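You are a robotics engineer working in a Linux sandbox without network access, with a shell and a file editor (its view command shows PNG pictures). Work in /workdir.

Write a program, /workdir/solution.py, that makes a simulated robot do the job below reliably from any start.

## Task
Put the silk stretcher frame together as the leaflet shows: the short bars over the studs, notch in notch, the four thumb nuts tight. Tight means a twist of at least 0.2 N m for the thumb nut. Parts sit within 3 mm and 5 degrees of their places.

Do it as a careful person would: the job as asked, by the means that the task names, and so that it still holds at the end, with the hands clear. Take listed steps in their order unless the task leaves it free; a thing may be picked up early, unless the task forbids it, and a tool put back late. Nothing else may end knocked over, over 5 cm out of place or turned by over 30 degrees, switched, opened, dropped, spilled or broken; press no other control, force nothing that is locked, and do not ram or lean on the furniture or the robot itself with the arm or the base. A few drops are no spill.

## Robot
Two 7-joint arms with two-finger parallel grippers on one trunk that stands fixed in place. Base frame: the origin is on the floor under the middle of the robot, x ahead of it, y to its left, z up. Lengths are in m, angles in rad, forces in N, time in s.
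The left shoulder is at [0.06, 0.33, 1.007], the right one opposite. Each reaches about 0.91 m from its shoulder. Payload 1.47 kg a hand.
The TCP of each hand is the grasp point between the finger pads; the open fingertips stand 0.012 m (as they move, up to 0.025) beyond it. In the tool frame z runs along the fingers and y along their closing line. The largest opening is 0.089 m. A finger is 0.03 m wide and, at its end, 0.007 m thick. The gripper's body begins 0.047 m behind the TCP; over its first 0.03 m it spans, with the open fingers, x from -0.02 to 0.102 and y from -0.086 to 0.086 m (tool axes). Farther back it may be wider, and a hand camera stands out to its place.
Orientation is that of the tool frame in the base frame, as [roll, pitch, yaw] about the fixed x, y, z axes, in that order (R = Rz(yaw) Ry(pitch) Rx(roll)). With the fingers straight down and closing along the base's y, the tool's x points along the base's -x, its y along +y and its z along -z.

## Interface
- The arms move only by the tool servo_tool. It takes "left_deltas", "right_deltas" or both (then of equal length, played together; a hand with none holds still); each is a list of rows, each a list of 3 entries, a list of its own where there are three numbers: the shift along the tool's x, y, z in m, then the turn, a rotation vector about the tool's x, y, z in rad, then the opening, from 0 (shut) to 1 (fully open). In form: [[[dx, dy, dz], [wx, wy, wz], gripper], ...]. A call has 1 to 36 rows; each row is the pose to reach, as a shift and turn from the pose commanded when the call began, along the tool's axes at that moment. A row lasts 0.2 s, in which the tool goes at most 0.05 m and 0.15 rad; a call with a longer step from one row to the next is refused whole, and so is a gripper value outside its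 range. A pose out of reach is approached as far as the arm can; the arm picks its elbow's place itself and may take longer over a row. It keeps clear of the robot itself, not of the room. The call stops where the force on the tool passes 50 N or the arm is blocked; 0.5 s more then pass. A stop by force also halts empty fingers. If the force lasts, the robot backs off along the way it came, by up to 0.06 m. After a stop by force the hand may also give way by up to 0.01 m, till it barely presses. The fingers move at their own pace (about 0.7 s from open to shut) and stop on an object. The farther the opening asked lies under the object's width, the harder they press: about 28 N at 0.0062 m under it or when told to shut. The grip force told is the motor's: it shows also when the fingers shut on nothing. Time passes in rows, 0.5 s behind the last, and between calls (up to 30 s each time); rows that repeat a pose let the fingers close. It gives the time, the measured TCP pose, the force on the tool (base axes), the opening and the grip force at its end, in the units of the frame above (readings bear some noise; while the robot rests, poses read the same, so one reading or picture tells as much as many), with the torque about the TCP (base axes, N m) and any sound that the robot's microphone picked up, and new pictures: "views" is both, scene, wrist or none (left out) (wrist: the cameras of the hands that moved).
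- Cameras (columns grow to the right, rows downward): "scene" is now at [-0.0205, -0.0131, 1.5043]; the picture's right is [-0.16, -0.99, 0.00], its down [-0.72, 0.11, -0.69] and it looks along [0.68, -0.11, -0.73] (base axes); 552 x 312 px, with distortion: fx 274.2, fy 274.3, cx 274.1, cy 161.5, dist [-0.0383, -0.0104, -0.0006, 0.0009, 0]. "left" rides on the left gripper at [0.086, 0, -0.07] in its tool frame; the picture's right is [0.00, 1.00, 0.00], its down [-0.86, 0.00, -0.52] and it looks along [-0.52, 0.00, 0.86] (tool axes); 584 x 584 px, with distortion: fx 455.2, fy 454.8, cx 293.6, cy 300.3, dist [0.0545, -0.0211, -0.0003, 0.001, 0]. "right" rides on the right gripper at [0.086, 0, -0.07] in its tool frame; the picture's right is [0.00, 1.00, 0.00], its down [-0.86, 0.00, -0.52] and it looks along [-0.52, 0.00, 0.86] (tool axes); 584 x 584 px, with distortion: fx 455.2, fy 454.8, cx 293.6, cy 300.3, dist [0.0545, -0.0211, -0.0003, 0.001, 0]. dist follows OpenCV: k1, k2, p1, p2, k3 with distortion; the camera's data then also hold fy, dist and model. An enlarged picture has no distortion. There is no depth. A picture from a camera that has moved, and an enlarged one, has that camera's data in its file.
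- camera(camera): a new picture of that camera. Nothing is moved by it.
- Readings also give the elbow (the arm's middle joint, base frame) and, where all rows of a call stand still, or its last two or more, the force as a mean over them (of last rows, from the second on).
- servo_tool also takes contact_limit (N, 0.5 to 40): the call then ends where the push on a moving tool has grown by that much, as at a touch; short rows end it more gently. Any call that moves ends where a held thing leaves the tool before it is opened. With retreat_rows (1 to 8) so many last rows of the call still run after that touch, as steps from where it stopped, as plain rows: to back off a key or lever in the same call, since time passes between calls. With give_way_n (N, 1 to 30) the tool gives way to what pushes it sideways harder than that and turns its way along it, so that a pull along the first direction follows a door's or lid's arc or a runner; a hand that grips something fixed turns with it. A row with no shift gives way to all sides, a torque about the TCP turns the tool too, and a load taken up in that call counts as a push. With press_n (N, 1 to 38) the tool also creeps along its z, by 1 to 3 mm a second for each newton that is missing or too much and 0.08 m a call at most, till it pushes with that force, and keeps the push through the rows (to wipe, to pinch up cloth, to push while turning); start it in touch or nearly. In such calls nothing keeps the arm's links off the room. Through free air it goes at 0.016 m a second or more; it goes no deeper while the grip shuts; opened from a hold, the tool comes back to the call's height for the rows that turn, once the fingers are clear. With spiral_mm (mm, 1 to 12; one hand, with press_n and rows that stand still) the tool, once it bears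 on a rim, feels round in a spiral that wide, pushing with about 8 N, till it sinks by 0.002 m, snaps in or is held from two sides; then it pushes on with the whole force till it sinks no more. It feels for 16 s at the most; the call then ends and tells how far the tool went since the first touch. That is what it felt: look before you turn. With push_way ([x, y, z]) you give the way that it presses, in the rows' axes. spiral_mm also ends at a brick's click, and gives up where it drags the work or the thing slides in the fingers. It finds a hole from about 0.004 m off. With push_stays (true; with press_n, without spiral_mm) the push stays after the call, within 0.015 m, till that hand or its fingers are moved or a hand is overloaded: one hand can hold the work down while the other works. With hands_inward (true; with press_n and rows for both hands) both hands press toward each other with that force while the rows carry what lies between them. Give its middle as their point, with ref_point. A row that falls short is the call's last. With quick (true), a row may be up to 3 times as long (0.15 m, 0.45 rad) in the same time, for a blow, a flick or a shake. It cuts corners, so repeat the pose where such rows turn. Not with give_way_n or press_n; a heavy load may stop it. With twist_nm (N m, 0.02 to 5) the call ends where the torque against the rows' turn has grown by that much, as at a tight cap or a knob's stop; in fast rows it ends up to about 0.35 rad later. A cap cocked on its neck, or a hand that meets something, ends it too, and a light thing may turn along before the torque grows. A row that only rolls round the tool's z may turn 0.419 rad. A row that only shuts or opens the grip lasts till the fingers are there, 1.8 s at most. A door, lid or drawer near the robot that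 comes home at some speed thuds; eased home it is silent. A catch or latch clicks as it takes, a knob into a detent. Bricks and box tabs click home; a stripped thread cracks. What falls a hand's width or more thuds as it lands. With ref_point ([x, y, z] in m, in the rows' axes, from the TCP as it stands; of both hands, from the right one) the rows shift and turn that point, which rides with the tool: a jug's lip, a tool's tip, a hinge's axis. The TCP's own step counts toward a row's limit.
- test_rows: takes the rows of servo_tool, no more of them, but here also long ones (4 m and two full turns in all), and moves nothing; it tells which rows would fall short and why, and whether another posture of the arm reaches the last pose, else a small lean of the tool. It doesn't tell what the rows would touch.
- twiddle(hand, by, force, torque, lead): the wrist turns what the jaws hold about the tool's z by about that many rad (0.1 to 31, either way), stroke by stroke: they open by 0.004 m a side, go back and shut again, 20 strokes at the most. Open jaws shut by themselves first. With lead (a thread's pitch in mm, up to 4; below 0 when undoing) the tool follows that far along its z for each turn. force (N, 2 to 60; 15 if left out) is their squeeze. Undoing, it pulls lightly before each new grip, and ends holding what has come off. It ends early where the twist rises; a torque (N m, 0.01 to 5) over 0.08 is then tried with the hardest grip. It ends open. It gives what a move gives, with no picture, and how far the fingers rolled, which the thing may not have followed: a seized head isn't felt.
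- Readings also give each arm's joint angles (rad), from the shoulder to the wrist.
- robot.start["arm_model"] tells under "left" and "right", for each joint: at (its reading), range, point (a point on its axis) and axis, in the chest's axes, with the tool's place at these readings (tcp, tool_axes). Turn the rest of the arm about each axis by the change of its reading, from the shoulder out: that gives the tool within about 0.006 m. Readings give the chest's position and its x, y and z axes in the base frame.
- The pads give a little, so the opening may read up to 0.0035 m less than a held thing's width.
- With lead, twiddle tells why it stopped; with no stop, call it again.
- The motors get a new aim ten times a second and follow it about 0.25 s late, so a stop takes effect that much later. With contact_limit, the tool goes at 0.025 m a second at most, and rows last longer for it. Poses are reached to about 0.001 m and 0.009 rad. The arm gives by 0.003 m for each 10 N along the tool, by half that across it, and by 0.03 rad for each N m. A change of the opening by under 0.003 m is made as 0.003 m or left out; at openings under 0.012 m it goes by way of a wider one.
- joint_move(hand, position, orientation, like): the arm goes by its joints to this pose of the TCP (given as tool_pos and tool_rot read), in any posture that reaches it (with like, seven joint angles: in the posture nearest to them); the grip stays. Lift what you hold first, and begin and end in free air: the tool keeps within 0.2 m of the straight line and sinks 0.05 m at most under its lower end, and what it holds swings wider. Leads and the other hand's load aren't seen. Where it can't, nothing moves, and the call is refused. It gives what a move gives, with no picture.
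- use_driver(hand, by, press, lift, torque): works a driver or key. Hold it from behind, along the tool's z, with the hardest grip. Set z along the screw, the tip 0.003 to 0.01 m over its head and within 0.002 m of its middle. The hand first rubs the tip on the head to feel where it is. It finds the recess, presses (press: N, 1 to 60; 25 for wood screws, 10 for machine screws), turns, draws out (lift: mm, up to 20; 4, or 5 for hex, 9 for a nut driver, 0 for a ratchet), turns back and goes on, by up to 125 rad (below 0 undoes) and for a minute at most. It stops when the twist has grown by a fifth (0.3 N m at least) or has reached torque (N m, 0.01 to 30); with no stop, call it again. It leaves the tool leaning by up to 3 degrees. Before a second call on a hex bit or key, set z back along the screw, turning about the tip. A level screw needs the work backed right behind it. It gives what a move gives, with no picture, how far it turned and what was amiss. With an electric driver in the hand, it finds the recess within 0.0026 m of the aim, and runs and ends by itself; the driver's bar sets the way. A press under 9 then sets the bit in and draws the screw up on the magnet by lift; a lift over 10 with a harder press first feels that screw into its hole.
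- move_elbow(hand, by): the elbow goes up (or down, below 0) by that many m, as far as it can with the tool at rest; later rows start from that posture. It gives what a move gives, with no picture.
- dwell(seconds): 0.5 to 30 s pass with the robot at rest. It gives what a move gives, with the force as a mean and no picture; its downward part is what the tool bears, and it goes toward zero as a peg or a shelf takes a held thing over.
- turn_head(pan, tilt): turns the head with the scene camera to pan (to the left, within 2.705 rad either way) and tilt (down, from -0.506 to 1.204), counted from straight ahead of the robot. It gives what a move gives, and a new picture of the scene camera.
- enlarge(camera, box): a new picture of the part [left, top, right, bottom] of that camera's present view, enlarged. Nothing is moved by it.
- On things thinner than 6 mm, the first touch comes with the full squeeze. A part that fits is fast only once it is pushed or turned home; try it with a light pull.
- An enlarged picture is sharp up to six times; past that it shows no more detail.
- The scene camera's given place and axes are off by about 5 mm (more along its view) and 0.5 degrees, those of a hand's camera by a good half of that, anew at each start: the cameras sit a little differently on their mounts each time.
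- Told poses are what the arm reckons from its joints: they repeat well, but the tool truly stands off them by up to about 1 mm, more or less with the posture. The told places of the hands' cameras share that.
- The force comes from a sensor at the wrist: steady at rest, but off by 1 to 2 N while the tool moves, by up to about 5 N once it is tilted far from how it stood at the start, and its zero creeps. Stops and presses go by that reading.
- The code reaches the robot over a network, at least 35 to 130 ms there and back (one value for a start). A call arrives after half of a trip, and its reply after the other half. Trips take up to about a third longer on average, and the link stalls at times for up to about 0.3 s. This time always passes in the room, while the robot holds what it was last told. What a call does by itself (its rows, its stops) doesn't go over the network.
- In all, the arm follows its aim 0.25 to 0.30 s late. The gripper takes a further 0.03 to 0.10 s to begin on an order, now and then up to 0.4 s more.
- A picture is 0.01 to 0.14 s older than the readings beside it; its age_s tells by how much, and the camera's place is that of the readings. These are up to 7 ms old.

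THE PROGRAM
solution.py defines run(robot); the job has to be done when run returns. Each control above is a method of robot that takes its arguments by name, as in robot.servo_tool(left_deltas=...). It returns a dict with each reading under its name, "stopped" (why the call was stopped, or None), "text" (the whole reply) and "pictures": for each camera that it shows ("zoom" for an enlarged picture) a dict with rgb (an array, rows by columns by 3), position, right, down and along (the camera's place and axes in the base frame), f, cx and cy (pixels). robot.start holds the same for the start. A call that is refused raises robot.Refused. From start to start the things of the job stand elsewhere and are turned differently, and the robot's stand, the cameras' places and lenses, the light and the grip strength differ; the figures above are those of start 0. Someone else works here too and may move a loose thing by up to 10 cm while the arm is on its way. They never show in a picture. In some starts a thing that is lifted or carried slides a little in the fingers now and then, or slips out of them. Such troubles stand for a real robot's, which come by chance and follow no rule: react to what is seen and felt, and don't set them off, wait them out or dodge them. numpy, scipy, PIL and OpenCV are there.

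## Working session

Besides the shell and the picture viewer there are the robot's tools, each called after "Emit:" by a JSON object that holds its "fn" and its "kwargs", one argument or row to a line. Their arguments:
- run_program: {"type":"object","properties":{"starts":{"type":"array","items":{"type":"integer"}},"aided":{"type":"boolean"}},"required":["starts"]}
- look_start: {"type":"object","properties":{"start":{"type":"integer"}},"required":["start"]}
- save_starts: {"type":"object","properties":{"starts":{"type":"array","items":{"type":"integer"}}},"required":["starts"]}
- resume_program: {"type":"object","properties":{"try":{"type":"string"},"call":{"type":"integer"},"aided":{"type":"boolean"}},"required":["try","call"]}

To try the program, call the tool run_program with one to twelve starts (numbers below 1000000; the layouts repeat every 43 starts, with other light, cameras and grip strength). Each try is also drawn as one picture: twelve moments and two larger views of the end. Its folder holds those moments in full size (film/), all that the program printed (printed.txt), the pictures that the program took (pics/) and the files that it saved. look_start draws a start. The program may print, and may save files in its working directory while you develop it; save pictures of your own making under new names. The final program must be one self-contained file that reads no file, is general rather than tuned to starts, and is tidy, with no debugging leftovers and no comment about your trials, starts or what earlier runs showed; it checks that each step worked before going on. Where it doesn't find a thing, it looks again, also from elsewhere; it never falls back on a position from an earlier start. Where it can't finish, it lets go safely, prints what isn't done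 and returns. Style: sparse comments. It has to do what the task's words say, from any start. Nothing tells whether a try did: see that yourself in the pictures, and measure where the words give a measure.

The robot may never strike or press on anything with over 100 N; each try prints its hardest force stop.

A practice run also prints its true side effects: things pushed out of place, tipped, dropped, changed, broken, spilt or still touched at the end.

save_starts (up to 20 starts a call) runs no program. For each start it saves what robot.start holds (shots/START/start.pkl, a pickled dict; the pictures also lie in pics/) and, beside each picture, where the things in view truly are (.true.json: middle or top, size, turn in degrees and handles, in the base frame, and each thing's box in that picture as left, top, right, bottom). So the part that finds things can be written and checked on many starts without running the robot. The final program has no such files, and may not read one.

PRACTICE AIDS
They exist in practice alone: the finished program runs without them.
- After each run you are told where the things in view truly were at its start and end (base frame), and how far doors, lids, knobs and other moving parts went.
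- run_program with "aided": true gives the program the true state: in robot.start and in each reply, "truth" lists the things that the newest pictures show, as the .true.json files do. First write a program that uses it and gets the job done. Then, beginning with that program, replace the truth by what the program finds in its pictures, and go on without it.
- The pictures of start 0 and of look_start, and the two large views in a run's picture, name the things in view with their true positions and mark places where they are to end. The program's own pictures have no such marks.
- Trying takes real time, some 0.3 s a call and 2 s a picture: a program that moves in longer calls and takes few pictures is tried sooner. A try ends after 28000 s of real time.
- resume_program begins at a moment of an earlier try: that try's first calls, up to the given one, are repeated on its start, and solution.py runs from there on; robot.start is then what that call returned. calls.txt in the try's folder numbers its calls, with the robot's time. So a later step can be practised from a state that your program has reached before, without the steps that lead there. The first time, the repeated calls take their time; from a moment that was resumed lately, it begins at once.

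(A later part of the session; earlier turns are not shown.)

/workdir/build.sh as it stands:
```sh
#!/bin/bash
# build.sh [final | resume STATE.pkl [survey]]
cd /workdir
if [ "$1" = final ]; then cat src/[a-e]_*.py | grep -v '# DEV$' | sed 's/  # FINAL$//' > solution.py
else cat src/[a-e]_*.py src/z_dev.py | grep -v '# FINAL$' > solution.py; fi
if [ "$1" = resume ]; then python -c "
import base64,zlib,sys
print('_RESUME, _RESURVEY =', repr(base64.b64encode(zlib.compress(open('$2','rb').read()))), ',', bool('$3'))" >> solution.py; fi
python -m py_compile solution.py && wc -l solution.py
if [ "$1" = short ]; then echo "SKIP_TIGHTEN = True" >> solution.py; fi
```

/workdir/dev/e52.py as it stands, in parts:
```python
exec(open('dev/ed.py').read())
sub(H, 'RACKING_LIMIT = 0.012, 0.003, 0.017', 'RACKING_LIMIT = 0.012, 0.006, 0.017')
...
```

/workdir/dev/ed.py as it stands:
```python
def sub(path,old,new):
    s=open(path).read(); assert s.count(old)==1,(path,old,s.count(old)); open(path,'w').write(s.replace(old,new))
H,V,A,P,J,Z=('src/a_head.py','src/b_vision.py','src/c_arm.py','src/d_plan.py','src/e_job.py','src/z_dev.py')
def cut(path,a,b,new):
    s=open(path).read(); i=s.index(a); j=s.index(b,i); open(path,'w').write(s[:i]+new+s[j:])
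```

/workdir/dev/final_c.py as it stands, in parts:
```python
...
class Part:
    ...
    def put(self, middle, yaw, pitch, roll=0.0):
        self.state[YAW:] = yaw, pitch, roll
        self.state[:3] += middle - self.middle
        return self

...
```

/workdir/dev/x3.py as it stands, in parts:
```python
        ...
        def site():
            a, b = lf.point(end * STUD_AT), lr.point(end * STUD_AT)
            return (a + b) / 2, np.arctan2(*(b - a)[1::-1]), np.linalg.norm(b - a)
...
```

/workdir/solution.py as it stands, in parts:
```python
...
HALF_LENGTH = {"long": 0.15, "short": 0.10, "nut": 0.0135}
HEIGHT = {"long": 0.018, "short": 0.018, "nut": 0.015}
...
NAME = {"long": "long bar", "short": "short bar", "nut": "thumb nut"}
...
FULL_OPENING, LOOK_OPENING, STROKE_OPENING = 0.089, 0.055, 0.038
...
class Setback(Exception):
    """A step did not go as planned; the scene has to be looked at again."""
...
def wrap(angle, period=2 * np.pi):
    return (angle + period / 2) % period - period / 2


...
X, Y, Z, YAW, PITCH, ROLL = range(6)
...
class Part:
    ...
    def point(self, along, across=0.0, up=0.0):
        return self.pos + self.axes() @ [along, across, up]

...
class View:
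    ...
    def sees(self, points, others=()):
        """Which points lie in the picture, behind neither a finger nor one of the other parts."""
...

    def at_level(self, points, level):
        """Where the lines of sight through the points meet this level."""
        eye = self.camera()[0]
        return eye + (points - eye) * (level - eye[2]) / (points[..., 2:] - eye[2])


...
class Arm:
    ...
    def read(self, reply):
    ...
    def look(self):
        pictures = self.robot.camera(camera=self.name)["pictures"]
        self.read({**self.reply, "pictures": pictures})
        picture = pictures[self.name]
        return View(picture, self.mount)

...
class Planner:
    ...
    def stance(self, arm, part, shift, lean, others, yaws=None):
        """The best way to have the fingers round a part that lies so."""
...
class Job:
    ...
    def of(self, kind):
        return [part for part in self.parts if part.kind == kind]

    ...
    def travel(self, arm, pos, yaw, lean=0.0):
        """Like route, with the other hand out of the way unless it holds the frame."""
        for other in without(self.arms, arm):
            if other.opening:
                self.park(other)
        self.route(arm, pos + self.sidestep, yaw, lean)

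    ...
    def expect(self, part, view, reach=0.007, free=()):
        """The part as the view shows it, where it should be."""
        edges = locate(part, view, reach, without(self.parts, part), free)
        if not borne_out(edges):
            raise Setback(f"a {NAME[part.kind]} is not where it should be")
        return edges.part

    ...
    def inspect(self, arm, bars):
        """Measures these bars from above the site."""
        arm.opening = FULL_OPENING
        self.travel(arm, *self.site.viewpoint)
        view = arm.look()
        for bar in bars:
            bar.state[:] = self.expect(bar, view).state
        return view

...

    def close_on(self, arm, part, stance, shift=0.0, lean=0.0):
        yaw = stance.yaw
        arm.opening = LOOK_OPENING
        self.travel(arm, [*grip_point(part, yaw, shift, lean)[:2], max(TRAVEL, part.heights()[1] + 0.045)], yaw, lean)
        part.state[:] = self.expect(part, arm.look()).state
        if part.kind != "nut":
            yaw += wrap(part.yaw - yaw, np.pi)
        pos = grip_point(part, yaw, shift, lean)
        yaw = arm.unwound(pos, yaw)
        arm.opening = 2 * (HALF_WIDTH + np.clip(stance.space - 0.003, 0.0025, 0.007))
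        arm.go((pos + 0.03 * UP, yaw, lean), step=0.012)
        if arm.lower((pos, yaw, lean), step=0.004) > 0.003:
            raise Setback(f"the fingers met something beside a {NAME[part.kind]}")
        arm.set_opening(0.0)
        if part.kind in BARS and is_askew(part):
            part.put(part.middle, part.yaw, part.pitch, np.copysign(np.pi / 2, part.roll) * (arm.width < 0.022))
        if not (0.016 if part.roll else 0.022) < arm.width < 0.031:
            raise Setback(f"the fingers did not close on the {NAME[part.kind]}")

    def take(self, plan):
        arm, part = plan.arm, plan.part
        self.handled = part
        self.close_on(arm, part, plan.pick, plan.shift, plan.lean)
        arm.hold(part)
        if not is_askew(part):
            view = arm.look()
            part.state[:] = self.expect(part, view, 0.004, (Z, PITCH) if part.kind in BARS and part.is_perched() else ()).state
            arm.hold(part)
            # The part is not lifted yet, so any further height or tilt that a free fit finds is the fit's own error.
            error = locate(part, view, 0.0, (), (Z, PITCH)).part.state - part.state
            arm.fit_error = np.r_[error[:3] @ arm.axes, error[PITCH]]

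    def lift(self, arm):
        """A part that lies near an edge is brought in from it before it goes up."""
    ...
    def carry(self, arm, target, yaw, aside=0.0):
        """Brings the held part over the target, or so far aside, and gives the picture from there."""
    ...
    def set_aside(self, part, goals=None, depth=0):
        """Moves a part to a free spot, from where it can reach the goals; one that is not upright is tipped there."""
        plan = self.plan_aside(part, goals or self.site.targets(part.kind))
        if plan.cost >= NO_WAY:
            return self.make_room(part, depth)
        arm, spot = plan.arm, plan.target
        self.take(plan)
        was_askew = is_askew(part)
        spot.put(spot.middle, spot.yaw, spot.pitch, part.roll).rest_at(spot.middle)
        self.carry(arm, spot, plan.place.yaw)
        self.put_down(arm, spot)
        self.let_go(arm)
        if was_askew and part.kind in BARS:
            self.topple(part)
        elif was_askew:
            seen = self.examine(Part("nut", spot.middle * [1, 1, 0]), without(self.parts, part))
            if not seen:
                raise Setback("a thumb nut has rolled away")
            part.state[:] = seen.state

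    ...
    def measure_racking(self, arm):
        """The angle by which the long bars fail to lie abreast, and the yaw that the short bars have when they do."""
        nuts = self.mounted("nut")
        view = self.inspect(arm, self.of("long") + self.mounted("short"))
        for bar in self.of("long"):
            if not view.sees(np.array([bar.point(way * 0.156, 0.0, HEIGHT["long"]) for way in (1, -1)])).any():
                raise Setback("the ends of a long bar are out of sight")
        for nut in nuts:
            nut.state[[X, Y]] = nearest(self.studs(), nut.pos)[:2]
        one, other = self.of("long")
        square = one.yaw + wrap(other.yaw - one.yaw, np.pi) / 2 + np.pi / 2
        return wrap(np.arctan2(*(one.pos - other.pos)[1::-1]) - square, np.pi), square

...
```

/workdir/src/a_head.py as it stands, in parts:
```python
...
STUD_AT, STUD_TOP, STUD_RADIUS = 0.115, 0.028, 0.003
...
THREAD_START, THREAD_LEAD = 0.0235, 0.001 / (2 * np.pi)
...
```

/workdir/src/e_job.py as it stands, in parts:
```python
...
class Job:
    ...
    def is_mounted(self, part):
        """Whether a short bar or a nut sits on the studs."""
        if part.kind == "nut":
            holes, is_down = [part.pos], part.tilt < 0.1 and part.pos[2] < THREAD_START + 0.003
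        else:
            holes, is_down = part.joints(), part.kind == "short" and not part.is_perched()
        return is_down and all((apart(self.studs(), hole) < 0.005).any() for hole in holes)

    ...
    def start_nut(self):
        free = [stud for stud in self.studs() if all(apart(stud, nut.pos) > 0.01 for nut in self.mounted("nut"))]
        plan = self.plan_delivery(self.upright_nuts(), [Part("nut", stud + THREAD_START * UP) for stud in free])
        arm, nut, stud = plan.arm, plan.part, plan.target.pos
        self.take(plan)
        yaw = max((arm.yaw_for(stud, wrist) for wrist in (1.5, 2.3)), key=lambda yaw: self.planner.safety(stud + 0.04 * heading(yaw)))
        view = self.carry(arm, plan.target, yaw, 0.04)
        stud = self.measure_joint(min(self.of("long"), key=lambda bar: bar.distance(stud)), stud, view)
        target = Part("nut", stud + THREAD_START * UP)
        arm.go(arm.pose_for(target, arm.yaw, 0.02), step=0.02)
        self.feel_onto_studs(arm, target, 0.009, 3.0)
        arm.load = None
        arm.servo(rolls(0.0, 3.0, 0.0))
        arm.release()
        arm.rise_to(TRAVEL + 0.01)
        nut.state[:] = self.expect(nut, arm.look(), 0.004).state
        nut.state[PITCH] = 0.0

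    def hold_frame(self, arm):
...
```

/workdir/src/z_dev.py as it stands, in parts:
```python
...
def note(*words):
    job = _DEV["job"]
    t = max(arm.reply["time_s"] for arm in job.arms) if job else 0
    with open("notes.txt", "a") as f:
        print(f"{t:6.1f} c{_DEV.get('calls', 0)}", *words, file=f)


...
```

```bash
cd /workdir; python - <<'E'
exec(open('dev/ed.py').read())
sub(V,'''    def at_level(self, points, level):''','''    def sees_ends(self, bar):
        reach = HALF_LENGTH[bar.kind] + 0.006
        return self.sees(np.array([bar.point(way * reach, 0.0, HEIGHT[bar.kind]) for way in (1, -1)]))

    def at_level(self, points, level):''')
sub(J,'''        for bar in self.of("long"):
            if not view.sees(np.array([bar.point(way * 0.156, 0.0, HEIGHT["long"]) for way in (1, -1)])).any():
                raise Setback("the ends of a long bar are out of sight")
''','''        if not all(view.sees_ends(bar).any() for bar in self.of("long")):
            raise Setback("the ends of a long bar are out of sight")
''')
sub(J,'''        """Measures these bars from above the site."""
        arm.opening = FULL_OPENING
        self.travel(arm, *self.site.viewpoint)
        view = arm.look()
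''','''        """Measures these bars from above the site. Those that are seen whole tell the camera's true height."""
        arm.opening = FULL_OPENING
        self.travel(arm, *self.site.viewpoint)
        view = arm.look()
        levels = [self.expect(bar, view, free=(Z,)).pos[2] for bar in bars if view.sees_ends(bar).all()]
        note("levels", np.array(levels) * 1e3)  # DEV
        if levels:
            view.mount = np.r_[arm.mount[:6], arm.mount[6] + np.median(levels)]
''')
sub(J,'''    def close_on(self, arm, part, stance, shift=0.0, lean=0.0):
        yaw = stance.yaw
''','''    def close_on(self, arm, part, stance, shift=0.0, lean=0.0):
        """Grips the part after a close look. Gives how much that look changed its pose."""
        yaw = stance.yaw
''')
sub(J,'''        part.state[:] = self.expect(part, arm.look()).state
        if part.kind != "nut":
            yaw += wrap(part.yaw - yaw, np.pi)
''','''        correction = self.expect(part, arm.look()).state - part.state
        part.state += correction
        if part.kind != "nut":
            yaw += wrap(part.yaw - yaw, np.pi)
''')
sub(J,'''            raise Setback(f"the fingers did not close on the {NAME[part.kind]}")
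''','''            raise Setback(f"the fingers did not close on the {NAME[part.kind]}")
        return correction
''')
sub(J,'''        self.close_on(arm, part, plan.pick, plan.shift, plan.lean)
''','''        correction = self.close_on(arm, part, plan.pick, plan.shift, plan.lean)
''')
sub(J,'''            arm.fit_error = np.r_[error[:3] @ arm.axes, error[PITCH]]
''','''            arm.fit_error = np.r_[error[:3] @ arm.axes, error[PITCH]]
        return correction
''')
sub(J,'''            self.take(plan)
            if plan.part not in laid:
                self.carry(arm, plan.target, plan.place.yaw)
''','''            correction = self.take(plan)
            if plan.part in laid:
                # Both bars were measured in one picture, so its error holds for the target too.
                plan.target.state += correction
            else:
                self.carry(arm, plan.target, plan.place.yaw)
''')
E
./build.sh; sed -n 97,166p solution.py
```

```text
2088 solution.py
class Part:
    def __init__(self, kind, pos, yaw=0.0, pitch=0.0, roll=0.0):
        self.kind, self.state = kind, np.array([*pos, yaw, pitch, roll], float)

    pos = property(lambda self: self.state[:3])
    yaw = property(lambda self: self.state[YAW])
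    pitch = property(lambda self: self.state[PITCH])
    roll = property(lambda self: self.state[ROLL])
    tilt = property(lambda self: np.arccos(self.axes()[2, 2]))
    middle = property(lambda self: self.point(0.0, 0.0, 0.01 if self.kind == "nut" else 0.009))

    def copy(self):
        return Part(self.kind, self.pos, *self.state[YAW:])

    def axes(self):
        (c, cp, cr), (s, sp, sr) = np.cos(self.state[YAW:]), np.sin(self.state[YAW:])
        return np.array([[c * cp, -s, c * sp], [s * cp, c, s * sp], [-sp, 0.0, cp]]) @ [[1, 0, 0], [0, cr, -sr], [0, sr, cr]]

    def point(self, along, across=0.0, up=0.0):
        return self.pos + self.axes() @ [along, across, up]

    def heights(self):
        """Its lowest and its highest point, studs aside."""
        along, across, up = self.axes()[2]
        if self.kind == "nut":
            levels, radii = np.array([0.0, COLLAR_HEIGHT, HEIGHT["nut"]]), np.array([COLLAR_RADIUS, NUT_RADIUS, NUT_RADIUS])
            spread = radii * np.hypot(along, across)
        else:
            levels, spread = np.array([0.0, HEIGHT[self.kind]]), abs(along) * HALF_LENGTH[self.kind] + abs(across) * HALF_WIDTH
        return self.pos[2] + (up * levels - spread).min(), self.pos[2] + (up * levels + spread).max()

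    def is_perched(self):
        """Whether it lies on something other than the bench; a bar that is not upright counts as well."""
        low, high = self.heights()
        return low > 0.005 if self.kind == "nut" else high > HEIGHT[self.kind] + 0.006 or abs(self.roll) > 0.15

    def put(self, middle, yaw, pitch, roll=0.0):
        self.state[YAW:] = yaw, pitch, roll
        self.state[:3] += middle - self.middle
        return self

    def rest_at(self, point, level=0.0):
        """Moves it, turned as it is, over the point, so that it rests on this level."""
        self.state[:3] += np.array([*point[:2], level]) - [*self.middle[:2], self.heights()[0]]
        return self

    def square_to(self, yaw):
        """Turns it as fingers do that close across this yaw."""
        if self.kind == "nut":
            up = self.axes()[:, 2]
            return self.put(self.middle, yaw, np.arctan2(up @ heading(yaw), up[2]))
        way, face = np.sign(np.cos(self.yaw - yaw)), round(self.roll / (np.pi / 2)) * np.pi / 2
        return self.put(self.middle, yaw + wrap(self.yaw - yaw, np.pi), way * self.pitch, way * face)

    def settle(self):
        """Rounds a freely fitted pose to lying on a face, where it nearly does. A nut's pitch ends at or below 0."""
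        if self.kind == "nut":
            up, face = self.axes()[:, 2], round(self.tilt / (np.pi / 2)) * np.pi / 2
            self.put(self.middle, np.arctan2(-up[1], -up[0]), -(face if abs(self.tilt - face) < 0.2 else self.tilt))
        elif not self.is_perched():
            self.put(self.middle, self.yaw, 0.0)
        return self if self.is_perched() else self.rest_at(self.middle)

    def distance(self, points):
        """Signed distance of points from the footprint, seen from above."""
        local = (np.asarray(points)[..., :2] - self.middle[:2]) @ rot_z(self.yaw)[:2, :2]
        if self.kind == "nut":
            return np.linalg.norm(local, axis=-1) - HALF_LENGTH["nut"]
        over = np.abs(local) - [HALF_LENGTH[self.kind], HALF_WIDTH]
        return np.linalg.norm(np.maximum(over, 0), axis=-1) + np.minimum(over.max(-1), 0)
```

Emit:
{"fn": "run_program", "kwargs": {
  "starts": [7050,4075,4076,6054]
}}

```text
start 7050: the program ran to its end; ended at 1015 s after 464 calls; force stops 0; side effects: none; picture: runs/054_start7050/film.png
truly, at the start (base frame, m): long frame bar middle [0.552, -0.122, 0.914], turned -89.0 degrees; long frame bar middle [0.476, -0.129, 0.914], turned -94.0 degrees; short frame bar middle [0.32, 0.121, 0.909], turned -98.0 degrees; short frame bar middle [0.396, -0.178, 0.909], turned -96.0 degrees; thumb nut middle [0.341, -0.036, 0.907], turned 68.0 degrees; thumb nut middle [0.392, -0.333, 0.907], turned -45.0 degrees; thumb nut middle [0.434, 0.074, 0.907], turned 22.0 degrees; thumb nut middle [0.329, -0.392, 0.907], turned -2.0 degrees; frame leaflet middle [0.699, -0.2, 1.02], turned -90.0 degrees
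truly, at the end (base frame, m): long frame bar middle [0.485, 0.149, 0.914], turned -90.0 degrees; long frame bar middle [0.355, 0.151, 0.914], turned -91.0 degrees; short frame bar middle [0.422, 0.266, 0.909], turned -1.0 degrees; short frame bar middle [0.419, 0.035, 0.909], turned 180.0 degrees; thumb nut middle [0.486, 0.264, 0.925], turned -144.0 degrees; thumb nut middle [0.354, 0.036, 0.925], turned 106.0 degrees; thumb nut middle [0.357, 0.266, 0.925], turned 166.0 degrees; thumb nut middle [0.484, 0.034, 0.925], turned 140.0 degrees
Setback: the thumb nut slipped out of the fingers.
Setback: the thumb nut slipped out of the fingers.
Setback: the thumb nut slipped out of the fingers.
The frame is together and its four thumb nuts are tight.

start 4075: the program ran to its end; ended at 885 s after 401 calls; force stops 0; side effects: none; picture: runs/054_start4075/film.png
truly, at the start (base frame, m): long frame bar middle [0.67, -0.197, 0.914], turned -88.0 degrees; long frame bar middle [0.607, -0.181, 0.914], turned 88.0 degrees; short frame bar middle [0.544, 0.162, 0.909], turned -91.0 degrees; short frame bar middle [0.506, -0.276, 0.909], turned -121.0 degrees; thumb nut middle [0.545, -0.007, 0.907], turned 86.0 degrees; thumb nut middle [0.566, -0.409, 0.907], turned 0.0 degrees; thumb nut middle [0.549, -0.133, 0.907], turned 157.0 degrees; thumb nut middle [0.692, -0.433, 0.907], turned -152.0 degrees
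truly, at the end (base frame, m): long frame bar middle [0.503, 0.0, 0.914], turned -91.0 degrees; long frame bar middle [0.633, -0.002, 0.914], turned 89.0 degrees; short frame bar middle [0.57, 0.114, 0.909], turned -1.0 degrees; short frame bar middle [0.567, -0.115, 0.909], turned 179.0 degrees; thumb nut middle [0.634, 0.113, 0.925], turned 171.0 degrees; thumb nut middle [0.504, 0.115, 0.925], turned 145.0 degrees; thumb nut middle [0.632, -0.117, 0.925], turned -118.0 degrees; thumb nut middle [0.502, -0.115, 0.925], turned -6.0 degrees
The frame is together and its four thumb nuts are tight.

start 4076: the program ran to its end; ended at 1306 s after 666 calls; force stops 0; side effects: none; picture: runs/054_start4076/film.png
truly, at the start (base frame, m): long frame bar middle [0.467, -0.217, 0.914], turned -86.0 degrees; long frame bar middle [0.569, -0.137, 0.914], turned -90.0 degrees; short frame bar middle [0.631, -0.089, 0.909], turned -93.0 degrees; short frame bar middle [0.547, -0.461, 0.909], turned -5.0 degrees; thumb nut middle [0.52, 0.073, 0.907], turned -110.0 degrees; thumb nut middle [0.765, -0.53, 0.907], turned 58.0 degrees; thumb nut middle [0.618, 0.136, 0.907], turned -74.0 degrees; thumb nut middle [0.646, -0.328, 0.907], turned -128.0 degrees
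truly, at the end (base frame, m): long frame bar middle [0.418, -0.157, 0.914], turned -107.0 degrees; long frame bar middle [0.543, -0.194, 0.914], turned -107.0 degrees; short frame bar middle [0.513, -0.066, 0.909], turned -17.0 degrees; short frame bar middle [0.448, -0.285, 0.909], turned -16.0 degrees; thumb nut middle [0.51, -0.305, 0.925], turned -83.0 degrees; thumb nut middle [0.451, -0.047, 0.925], turned -171.0 degrees; thumb nut middle [0.576, -0.084, 0.925], turned 9.0 degrees; thumb nut middle [0.385, -0.268, 0.925], turned 153.0 degrees
Setback: the long bar slipped out of the fingers.
Setback: a thumb nut is not where it should be.
Setback: something is in the way of the thumb nut.
Setback: the thumb nut slipped out of the fingers.
Setback: a thumb nut has stuck above the bar.
The frame is together and its four thumb nuts are tight.

start 6054: the program ran to its end; ended at 907 s after 403 calls; force stops 0; side effects: none; picture: runs/054_start6054/film.png
truly, at the start (base frame, m): long frame bar middle [0.467, -0.217, 0.914], turned -86.0 degrees; long frame bar middle [0.569, -0.137, 0.914], turned -90.0 degrees; short frame bar middle [0.631, -0.089, 0.909], turned -93.0 degrees; short frame bar middle [0.547, -0.461, 0.909], turned -5.0 degrees; thumb nut middle [0.52, 0.073, 0.907], turned -110.0 degrees; thumb nut middle [0.765, -0.53, 0.907], turned 58.0 degrees; thumb nut middle [0.618, 0.136, 0.907], turned -74.0 degrees; thumb nut middle [0.646, -0.328, 0.907], turned -128.0 degrees
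truly, at the end (base frame, m): long frame bar middle [0.455, -0.118, 0.914], turned -91.0 degrees; long frame bar middle [0.585, -0.12, 0.914], turned -90.0 degrees; short frame bar middle [0.521, -0.004, 0.909], turned -1.0 degrees; short frame bar middle [0.52, -0.234, 0.909], turned -1.0 degrees; thumb nut middle [0.585, -0.235, 0.925], turned -70.0 degrees; thumb nut middle [0.457, -0.003, 0.925], turned -166.0 degrees; thumb nut middle [0.586, -0.005, 0.925], turned 28.0 degrees; thumb nut middle [0.454, -0.233, 0.925], turned -140.0 degrees
Setback: the long bar slipped out of the fingers.
The frame is together and its four thumb nuts are tight.
```

```bash
cd /workdir; for d in runs/054_*; do echo "$(basename $d): pair $(grep ' pair ' $d/notes.txt | awk '{printf "%s ", $NF}') | rack $(grep ' racking ' $d/notes.txt | awk '{printf "%s ", $(NF-1)}')"; grep ' levels ' $d/notes.txt | cut -d' ' -f4- | sed 's/.*levels//' | tr '\n' ' '; echo; done; grep -n "SETBACK\|SOUND\|STOPPED\|survey\|twists\|racking\|nut at" runs/054_start4076/notes.txt | cut -c1-290
```

```text
054_start4075: pair 63.17 1.25 0.88 0.52  | rack -19.9 -1.7 -1.4 
 [-0.04]  [-0.44 -0.19]  [-1.29 -0.82]  [-0.57 -0.27]  [-1.24 -0.79 -0.74 -0.73]  [-1.28 -0.89 -0.9  -0.77]  [-1.14 -0.77 -0.8  -0.63] 
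054_start4076: pair 34.66 0.80 0.53  | rack 15.3 -4.6 -0.1 2.9 
 [-0.69]  [-1.29 -1.19]  [-0.83 -0.65]  [-1.2  -1.18 -1.13 -0.43]  [-0.89 -0.85 -0.85 -0.3 ]  [-0.72 -0.74 -0.12] [-0.67 -0.13] 
054_start6054: pair 34.57 41.11 0.19 0.21  | rack 10.8 0.2 -4.1 -8.9 
 [-0.64]  [-0.67]  [-0.51 -0.22]  [-0.74 -0.43]  [-0.6  -0.63 -0.22 -0.34]  [-0.64 -0.48 -0.38 -0.29]  [-0.51 -0.33 -0.16 -0.23]  [-0.36 -0.32 -0.15 -0.43] 
054_start7050: pair 96.12 0.34 0.31  | rack -1.7 -1.3 
 [-0.95]  [-1.99 -1.51]  [-2.2  -1.74]  [-1.91 -0.99 -2.14 -0.48]  [-1.86 -1.1  -2.24 -0.49] 
18:  67.2 c33 survey 4 8 s[547, -462, 0, -93, 0, 0] s[630, -89, 0, 1515, 0, 0] l[569, -137, 0, 1568, 0, 0] l[468, -218, 0, -1489, 0, 0] n[519, 72, 0, 64, 0, 0] n[619, 135, 0, -213, 0, 0] n[646, -328, 0, 0, 0, 0] n[766, -530, 0, 0, 0, 0]
40: 111.3 c57 STOPPED stopped in row 5 (right hand): the held thing left the tool; the commanded pose is now the measured one
41: 113.2 c57 SETBACK the long bar slipped out of the fingers
53: 166.0 c79 survey 4 8 s[547, -461, 0, -93, 0, 0] s[457, 165, 0, 4707, 0, 0] l[468, -218, 0, -1489, 0, 0] n[618, 135, 0, -213, 0, 0] n[646, -328, 0, 0, 0, 0] n[766, -530, 0, 0, 0, 0] l[571, -137, 0, 1567, 0, 0] n[467, 22, 0, 57, 0, 0]
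194: 433.9 c236 SETBACK a thumb nut is not where it should be
196: 444.4 c242 STOPPED stopped in row 20 (right hand): the held thing left the tool; the commanded pose is now the measured one
223: 527.8 c282 survey 4 4 n[766, -530, 0, 0, 0, 0] n[574, -81, 23, -2295, 0, 0] n[514, -303, 23, -2534, 0, 0] n[388, -271, 24, -231, 0, 0]
242: 599.6 c316 survey 10 8 n[766, -530, 0, 0, 0, 0] n[574, -81, 23, -2295, 0, 0] n[514, -303, 23, -2534, 0, 0] n[388, -271, 24, -231, 0, 0] l[418, -160, 0, 1307, 0, 0] l[544, -193, 0, 1312, 0, 0] s[511, -65, 0, -248, 0, 0] s[451, -287, 0, -250, 0, 0]
281: 661.2 c353 racking 15.3 right
295: 675.6 c364 racking -4.6 right
301: 698.6 c375 nut at [449.65 -48.    23.61] ['0.67/1.00', '1.00/1.00']
309: 799.6 c418 twists [ 0.07  0.07  0.09  0.12  0.08  0.1   0.16  0.23  0.25  0.25  0.23  0.2   0.19  0.17  0.15  0.16  0.13  0.11  0.1   0.08  0.03  0.04  0.03  0.01  0.   -0.05 -0.07  0.16  0.24  0.24  0.3   0.35] w 25.2
312: 804.6 c422 SETBACK a thumb nut has stuck above the bar
324: 846.6 c444 survey 4 8 n[576, -84, 23, -2295, 0, 0] n[514, -305, 23, -2534, 0, 0] n[388, -269, 24, -231, 0, 0] l[420, -159, 0, 1295, 0, 0] l[545, -194, 0, 1302, 0, 0] s[513, -66, 0, -275, 0, 0] s[451, -287, 0, -272, 0, 0] n[451, -48, 18, 2014, 0, 0]
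336: 856.4 c447 racking -0.1 right
342: 874.4 c457 nut at [576.23 -83.26  23.59] ['0.71/1.00', '1.00/1.00']
350: 978.9 c504 twists [ 0.02  0.04  0.04  0.06  0.06  0.08  0.09  0.12  0.12  0.17  0.17  0.21  0.25  0.28  0.25  0.24  0.18  0.22  0.18  0.18  0.16  0.14  0.12  0.08  0.09  0.07  0.06  0.05  0.03 -0.02 -0.01 -0.05 -0.06  0.18  0.28  0.32] w 25.2
355: 997.8 c514 nut at [450.85 -48.1   18.23] ['0.71/0.80', '1.00/1.00']
357:1011.7 c526 twists [ 0.01  0.   -0.08 -0.05  0.09  0.24  0.35] w 25.2
365:1038.6 c543 nut at [ 511.58 -304.54   23.52] ['0.79/0.70', '0.67/0.70']
373:1139.8 c589 twists [ 0.02  0.02  0.02  0.05  0.05  0.06  0.09  0.09  0.1   0.13  0.08  0.15  0.22  0.2   0.19  0.2   0.2   0.2   0.18  0.15  0.16  0.14  0.12  0.1   0.09  0.06  0.05  0.03  0.    0.   -0.05 -0.07  0.1   0.26  0.3 ] w 24.8
378:1158.1 c599 nut at [ 384.89 -267.92   23.11] ['1.00/1.00', '1.00/1.00']
386:1257.1 c644 twists [ 0.06  0.08  0.09  0.09  0.06  0.14  0.17  0.18  0.24  0.23  0.21  0.2   0.21  0.18  0.17  0.16  0.13  0.13  0.11  0.09  0.09  0.05  0.04  0.03  0.   -0.04 -0.09  0.11  0.25  0.25  0.27  0.28  0.29  0.33] w 25.2
397:1275.0 c654 racking 2.9 right
402:1299.0 c664 survey 4 8 n[576, -85, 18, -2295, 0, 0] n[510, -305, 18, -2534, 0, 0] n[385, -268, 18, -231, 0, 0] l[418, -158, 0, 1283, 0, 0] l[543, -195, 0, 1286, 0, 0] s[513, -66, 0, -288, 0, 0] s[447, -286, 0, -284, 0, 0] n[451, -47, 18, 2014, 0, 0]
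```

View /workdir/runs/054_start4076/film.png

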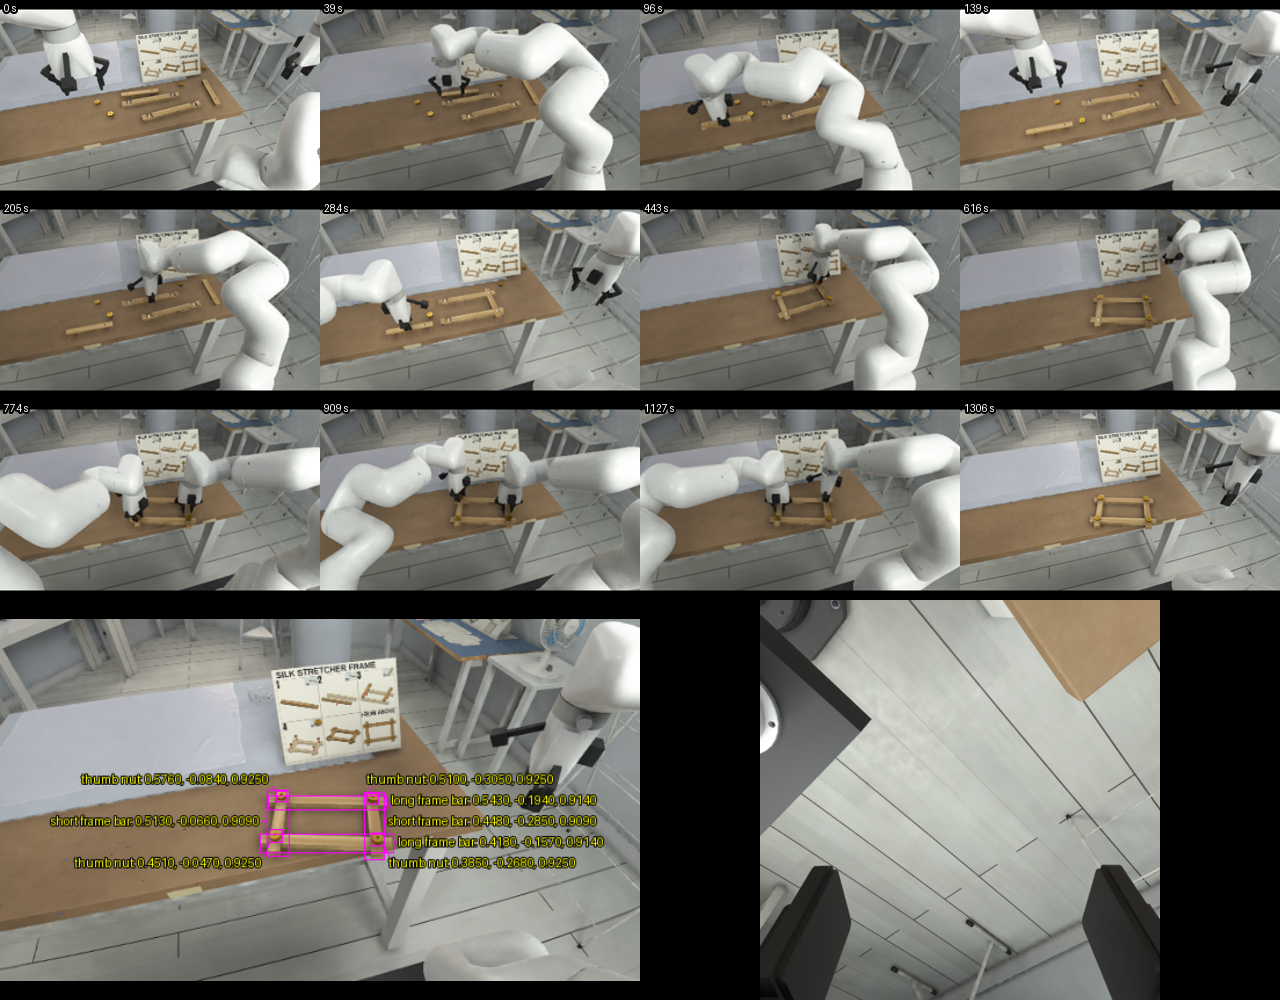

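```bash
cd /workdir; sed -n 172,200p runs/054_start4076/notes.txt | cut -c1-220; sed -n 224,245p runs/054_start4076/calls.txt | tr '\n' ';'; echo; cat runs/054_start4076/printed.txt; echo; grep -h " pull " runs/04[2-9]_*/notes.txt runs/05*/notes.txt | awk '{print $4, $NF}' | sort -k1,1 -k2,2n | tr '\n' ';'
```

```text
 396.4 c210 expect nut [ 0.29 -0.4   0.    0.    0.    0.  ] 0.92/1.00
 403.2 c214 pic v058
 403.2 c214 expect nut [ 0.05 -1.41 -1.11  0.   -8.6   0.  ] 0.78/1.00
 403.2 c214 expect long [-2.14  1.18  0.   -6.25  0.    0.  ] 1.00/1.00/1.00/-/0.95/-
 409.2 c218 press 4.43 [-0.4, -0.3, 0.0]
 410.4 c219 press 4.43 [-0.1, -0.1, -0.3]
 411.6 c220 press 4.43 [0.0, -0.3, -0.3]
 411.6 c220 feel nut [0. 0.] [ 0.35 -0.3   4.43] [0.0, -0.3, -0.3]
 412.8 c222 pull nut 0.80 1.60
 417.6 c224 press 4.53 [0.1, -0.4, -0.8]
 418.7 c225 press 4.43 [-0.4, -0.4, 0.0]
 419.9 c226 press 4.43 [0.1, 0.1, -0.2]
 419.9 c226 back [ 0.48 -0.15  4.43] [0.1, 0.1, -0.2]
 424.9 c230 pic v059
 424.9 c230 expect nut [ 0.64 -3.07  0.    0.    0.    0.  ] 0.79/1.00
 424.9 c230 mark
 424.9 c230 take right nut [ 586.22 -236.71   27.93] -> [ 585.1  -233.49   23.5 ] cost 0.0 shift 0 lean 0.0 space 0.099
 429.0 c232 pic v060
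 429.0 c232 expect nut [1.93 3.98 0.   0.   0.   0.  ] 0.85/1.00
 433.9 c235 closed right nut w 24.8 20.7 [ 0.03  0.24 -0.01] [ 0.19  0.23 -0.01  1.78  0.    1.13 -0.08]
 433.9 c236 pic v061
 433.9 c236 expect nut [1.39 0.43 0.   0.   0.   0.  ] 0.27/1.00
 433.9 c236 SETBACK a thumb nut is not where it should be
 443.1 c240 put 29.9
 444.4 c242 STOPPED stopped in row 20 (right hand): the held thing left the tool; the commanded pose is now the measured one
 451.4 c244 mark
 456.3 c246 pic v062
 458.7 c248 pic v063
 468.1 c251 pic v064
224 417.6 s servo_tool;225 418.7 s servo_tool;226 419.9 s servo_tool;227 422.4 s servo_tool;228 423.4 s servo_tool;229 424.9 s servo_tool;230 425.0 s camera;231 429.0 s servo_tool;232 429.1 s camera;233 430.4 s servo_tool;234 432.9 s servo_tool;235 433.9 s servo_tool;236 434.0 s camera;237 435.4 s servo_tool;238 440.6 s servo_tool;239 441.9 s servo_tool;240 443.1 s servo_tool;241 444.4 s servo_tool;242 448.9 s servo_tool;243 449.9 s servo_tool;244 451.4 s servo_tool;245 456.3 s servo_tool;
Setback: the long bar slipped out of the fingers.
Setback: a thumb nut is not where it should be.
Setback: something is in the way of the thumb nut.
Setback: the thumb nut slipped out of the fingers.
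Setback: a thumb nut has stuck above the bar.
The frame is together and its four thumb nuts are tight.

nut 0.20;nut 1.10;nut 1.10;nut 1.20;nut 1.40;nut 1.40;nut 1.40;nut 1.50;nut 1.50;nut 1.50;nut 1.50;nut 1.50;nut 1.60;nut 1.60;nut 1.60;nut 1.70;nut 1.70;nut 1.80;short -0.30;short 0.00;short 0.00;short 0.00;short 0.10;short 0.10;short 0.10;short 0.10;short 0.20;short 0.20;short 0.30;short 0.50;
```

```bash
cd /workdir; python - <<'E'
exec(open('dev/ed.py').read())
sub(J,'''part.tilt < 0.1 and part.pos[2] < THREAD_START + 0.003''','''part.tilt < 0.1 and part.pos[2] < STUD_TOP + 0.002''')
sub(J,'''        nut.state[:] = self.expect(nut, arm.look(), 0.004).state
        nut.state[PITCH] = 0.0
''','''        nut.put(target.middle, nut.yaw, 0.0)
        nut.state[:] = self.expect(nut, arm.look(), 0.004).state
''')
E
grep -n "def start_nut" -A22 src/e_job.py; grep -n " mark" runs/054_start4076/notes.txt | tr '\n' ';'; sed -n 162,172p runs/054_start4076/notes.txt | cut -c1-200; ls runs/054_start4076/state_*
```

```text
539:    def start_nut(self):
540-        free = [stud for stud in self.studs() if all(apart(stud, nut.pos) > 0.01 for nut in self.mounted("nut"))]
541-        plan = self.plan_delivery(self.upright_nuts(), [Part("nut", stud + THREAD_START * UP) for stud in free])
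542-        arm, nut, stud = plan.arm, plan.part, plan.target.pos
543-        self.take(plan)
544-        yaw = max((arm.yaw_for(stud, wrist) for wrist in (1.5, 2.3)), key=lambda yaw: self.planner.safety(stud + 0.04 * heading(yaw)))
545-        view = self.carry(arm, plan.target, yaw, 0.04)
546-        stud = self.measure_joint(min(self.of("long"), key=lambda bar: bar.distance(stud)), stud, view)
547-        target = Part("nut", stud + THREAD_START * UP)
548-        arm.go(arm.pose_for(target, arm.yaw, 0.02), step=0.02)
549-        self.feel_onto_studs(arm, target, 0.009, 3.0)
550-        arm.load = None
551-        arm.servo(rolls(0.0, 3.0, 0.0))
552-        arm.release()
553-        arm.rise_to(TRAVEL + 0.01)
554-        nut.put(target.middle, nut.yaw, 0.0)
555-        nut.state[:] = self.expect(nut, arm.look(), 0.004).state
556-
557-    def hold_frame(self, arm):
558-        bar = max(self.mounted("short"), key=lambda bar: arm.side * bar.pos[1])
559-        self.close_on(arm, bar, self.planner.stance(arm, bar, 0.0, 0.0, without(self.parts, bar)))
560-
561-    def measure_racking(self, arm):
20:  67.2 c33 mark;21:  67.2 c33 mark;42: 115.9 c59 mark;54: 166.0 c79 mark;55: 166.0 c79 mark;113: 271.9 c142 mark;135: 304.5 c160 mark;152: 348.4 c184 mark;166: 380.1 c202 mark;187: 424.9 c230 mark;197: 451.4 c244 mark;243: 599.6 c316 mark;244: 599.6 c316 mark;270: 657.8 c351 mark;313: 810.6 c426 mark;325: 846.6 c444 mark;326: 846.6 c444 mark; 375.1 c198 press 0.84 [0.1, -0.1, -0.4]
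 375.1 c198 feel nut [0. 0.] [0.24 0.18 0.84] [0.1, -0.1, -0.4]
 380.1 c202 pic v055
 380.1 c202 expect nut [-0.21  0.06  0.    0.    0.    0.  ] 0.69/1.00
 380.1 c202 mark
 380.1 c202 take right nut [515.11  75.13   0.  ] -> [ 587.96 -234.67   23.5 ] cost 0.3 shift 0 lean 0.0 space 0.039
 391.4 c206 pic v056
 391.4 c206 expect nut [-1.28  0.27  0.    0.    0.    0.  ] 1.00/1.00
 396.4 c209 closed right nut w 25.6 21.3 [ 0.26 -0.1  -0.19] [ 0.47  0.53  0.34  1.46 -0.18  1.19  0.06]
 396.4 c210 pic v057
 396.4 c210 expect nut [ 0.29 -0.4   0.    0.    0.    0.  ] 0.92/1.00
runs/054_start4076/state_142.pkl
runs/054_start4076/state_160.pkl
runs/054_start4076/state_184.pkl
runs/054_start4076/state_202.pkl
runs/054_start4076/state_230.pkl
runs/054_start4076/state_244.pkl
runs/054_start4076/state_316.pkl
runs/054_start4076/state_33.pkl
runs/054_start4076/state_351.pkl
runs/054_start4076/state_426.pkl
runs/054_start4076/state_444.pkl
runs/054_start4076/state_59.pkl
runs/054_start4076/state_79.pkl
```

```bash
cd /workdir; ./build.sh resume runs/054_start4076/state_202.pkl; tail -c 120 solution.py
```

```text
2089 solution.py
LGrQMar7U2qSwjtb0EJ4pmVJIi/YORR/Vz37/N/iA8N7m4QaoVo2jlxjIvU17MLnCsqOnlcBv9Rp1Z2fSCwXy1m3FYQDFfoUU/7v8ADsFG/g==' , False
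```

Emit:
{"fn": "resume_program", "kwargs": {
  "try": "054_start4076",
  "call": 202
}}

```text
start 4076: the program ran to its end; ended at 977 s after 263 calls; force stops 0; side effects: none; picture: runs/055_start4076/film.png
truly, at the start (base frame, m): long frame bar middle [0.467, -0.217, 0.914], turned -86.0 degrees; long frame bar middle [0.569, -0.137, 0.914], turned -90.0 degrees; short frame bar middle [0.631, -0.089, 0.909], turned -93.0 degrees; short frame bar middle [0.547, -0.461, 0.909], turned -5.0 degrees; thumb nut middle [0.52, 0.073, 0.907], turned -110.0 degrees; thumb nut middle [0.765, -0.53, 0.907], turned 58.0 degrees; thumb nut middle [0.618, 0.136, 0.907], turned -74.0 degrees; thumb nut middle [0.646, -0.328, 0.907], turned -128.0 degrees
truly, at the end (base frame, m): long frame bar middle [0.456, -0.119, 0.914], turned -91.0 degrees; long frame bar middle [0.587, -0.121, 0.914], turned -91.0 degrees; short frame bar middle [0.524, -0.005, 0.909], turned -1.0 degrees; short frame bar middle [0.52, -0.234, 0.909], turned -1.0 degrees; thumb nut middle [0.584, -0.236, 0.925], turned -73.0 degrees; thumb nut middle [0.459, -0.004, 0.925], turned -168.0 degrees; thumb nut middle [0.589, -0.006, 0.925], turned 21.0 degrees; thumb nut middle [0.454, -0.234, 0.925], turned 172.0 degrees
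  return _methods._mean(a, axis=axis, dtype=dtype,
  ret = ret.dtype.type(ret / rcount)
The frame is together and its four thumb nuts are tight.
```

```bash
cd /workdir; sed -n 1,24p runs/055_start4076/notes.txt | cut -c1-170; grep "SETBACK\|twists\|racking\|nut at" runs/055_start4076/notes.txt | cut -c1-200; grep -l "RuntimeWarning" runs/05[1-4]_*/printed.txt
```

```text
 380.2 c202 mark
 380.2 c202 mark
 380.2 c202 take right nut [515.11  75.13   0.  ] -> [ 587.96 -234.67   23.5 ] cost 0.3 shift 0 lean 0.0 space 0.039
 391.5 c206 pic v001
 391.5 c206 expect nut [-1.41 -0.1   0.    0.    0.    0.  ] 1.00/1.00
 396.5 c209 closed right nut w 25.2 21.4 [ 0.58  0.06 -0.18] [ 0.47  0.53  0.35  1.46 -0.18  1.19  0.05]
 396.5 c210 pic v002
 396.5 c210 expect nut [0.84 0.03 0.   0.   0.   0.  ] 0.79/1.00
 402.2 c213 pic v003
 402.2 c213 expect nut [  0.07  -2.26  -1.44   0.   -27.11   0.  ] 0.74/1.00
 402.2 c213 expect long [-2.14  1.32  0.   -5.7   0.    0.  ] 1.00/1.00/1.00/-/0.89/-
 408.4 c217 press 4.79 [0.0, 0.0, -0.3]
 409.6 c218 press 4.79 [0.2, 0.0, -0.2]
 410.8 c219 press 4.79 [-0.1, 0.2, 0.1]
 410.8 c219 feel nut [0. 0.] [0.41 0.23 4.79] [-0.1, 0.2, 0.1]
 411.9 c221 pull nut 0.70 1.60
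 416.7 c223 press 4.79 [-0.6, -0.4, -0.1]
 417.9 c224 press 4.79 [0.2, -0.1, 0.1]
 419.1 c225 press 4.79 [0.0, -0.3, 0.1]
 419.1 c225 back [ 0.09 -0.35  4.79] [0.0, -0.3, 0.1]
 424.1 c229 pic v004
 424.1 c229 expect nut [-0.36 -0.36  0.    0.    0.    0.  ] 1.00/1.00
 424.1 c229 mark
 424.1 c229 take right nut [ 766.01 -529.73    0.  ] -> [ 635. -480.    0.] cost 9.8 shift 0 lean 0.45 space 0.282
 481.5 c265 racking 19.5 right
 498.1 c277 racking -3.9 right
 516.4 c287 nut at [587.13  -5.06  23.79] ['0.71/1.00', '1.00/1.00']
 595.1 c305 twists [-0.04 -0.05  0.15  0.28  0.3   0.28  0.36] w 25.2
 613.0 c315 nut at [458.23  -4.22  23.91] ['0.73/1.00', '0.94/1.00']
 690.7 c334 twists [-0.05 -0.05 -0.01  0.2   0.26  0.28  0.3   0.35] w 25.2
 717.4 c351 nut at [ 454.36 -234.12   23.41] ['1.00/1.00', '1.00/1.00']
 807.5 c386 twists [ 0.28  0.29  0.22  0.27  0.24  0.22  0.21  0.17  0.17  0.13  0.13  0.12  0.11  0.09  0.08  0.07  0.04  0.    0.01 -0.02 -0.04 -0.05  0.09  0.31] w 24.8
 826.0 c396 nut at [ 584.23 -235.97   23.45] ['1.00/1.00', '1.00/1.00']
 924.9 c441 twists [ 0.    0.05  0.02  0.07  0.07  0.09  0.09  0.14  0.15  0.11  0.22  0.2   0.2   0.18  0.12  0.15  0.14  0.09  0.1   0.09  0.07  0.05  0.01  0.02 -0.02 -0.05 -0.05  0.14  0.25  0.23 
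 942.0 c451 racking -0.1 right
```

```bash
cd /workdir; ./build.sh final; cp solution.py dev/final_d.py; cp -r src dev/src_v11; diff dev/final_c.py solution.py; grep -n -i "note(\|dev_\|pickle\|open(\|_DEV\|truth\|imwrite" solution.py; ls runs | sed 's/.*start//' | sort -un | awk '$1>=7000' | tr '\n' ' '
```

```text
1877 solution.py
234a235,238
>     def sees_ends(self, bar):
>         reach = HALF_LENGTH[bar.kind] + 0.006
>         return self.sees(np.array([bar.point(way * reach, 0.0, HEIGHT[bar.kind]) for way in (1, -1)]))
> 
1186c1190
<             holes, is_down = [part.pos], part.tilt < 0.1 and part.pos[2] < THREAD_START + 0.003
---
>             holes, is_down = [part.pos], part.tilt < 0.1 and part.pos[2] < STUD_TOP + 0.002
1397c1401
<         """Measures these bars from above the site."""
---
>         """Measures these bars from above the site. Those that are seen whole tell the camera's true height."""
1400a1405,1407
>         levels = [self.expect(bar, view, free=(Z,)).pos[2] for bar in bars if view.sees_ends(bar).all()]
>         if levels:
>             view.mount = np.r_[arm.mount[:6], arm.mount[6] + np.median(levels)]
1407a1415
>         """Grips the part after a close look. Gives how much that look changed its pose."""
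1411c1419,1420
<         part.state[:] = self.expect(part, arm.look()).state
---
>         correction = self.expect(part, arm.look()).state - part.state
>         part.state += correction
1424a1434
>         return correction
1429c1439
<         self.close_on(arm, part, plan.pick, plan.shift, plan.lean)
---
>         correction = self.close_on(arm, part, plan.pick, plan.shift, plan.lean)
1437a1448
>         return correction
1618,1619c1629,1633
<             self.take(plan)
<             if plan.part not in laid:
---
>             correction = self.take(plan)
>             if plan.part in laid:
>                 # Both bars were measured in one picture, so its error holds for the target too.
>                 plan.target.state += correction
>             else:
1670a1685
>         nut.put(target.middle, nut.yaw, 0.0)
1672d1686
<         nut.state[PITCH] = 0.0
1682,1684c1696,1697
<         for bar in self.of("long"):
<             if not view.sees(np.array([bar.point(way * 0.156, 0.0, HEIGHT["long"]) for way in (1, -1)])).any():
<                 raise Setback("the ends of a long bar are out of sight")
---
>         if not all(view.sees_ends(bar).any() for bar in self.of("long")):
>             raise Setback("the ends of a long bar are out of sight")
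7011 7014 7017 7019 7021 7024 7027 7030 7033 7036 7039 7050 
```

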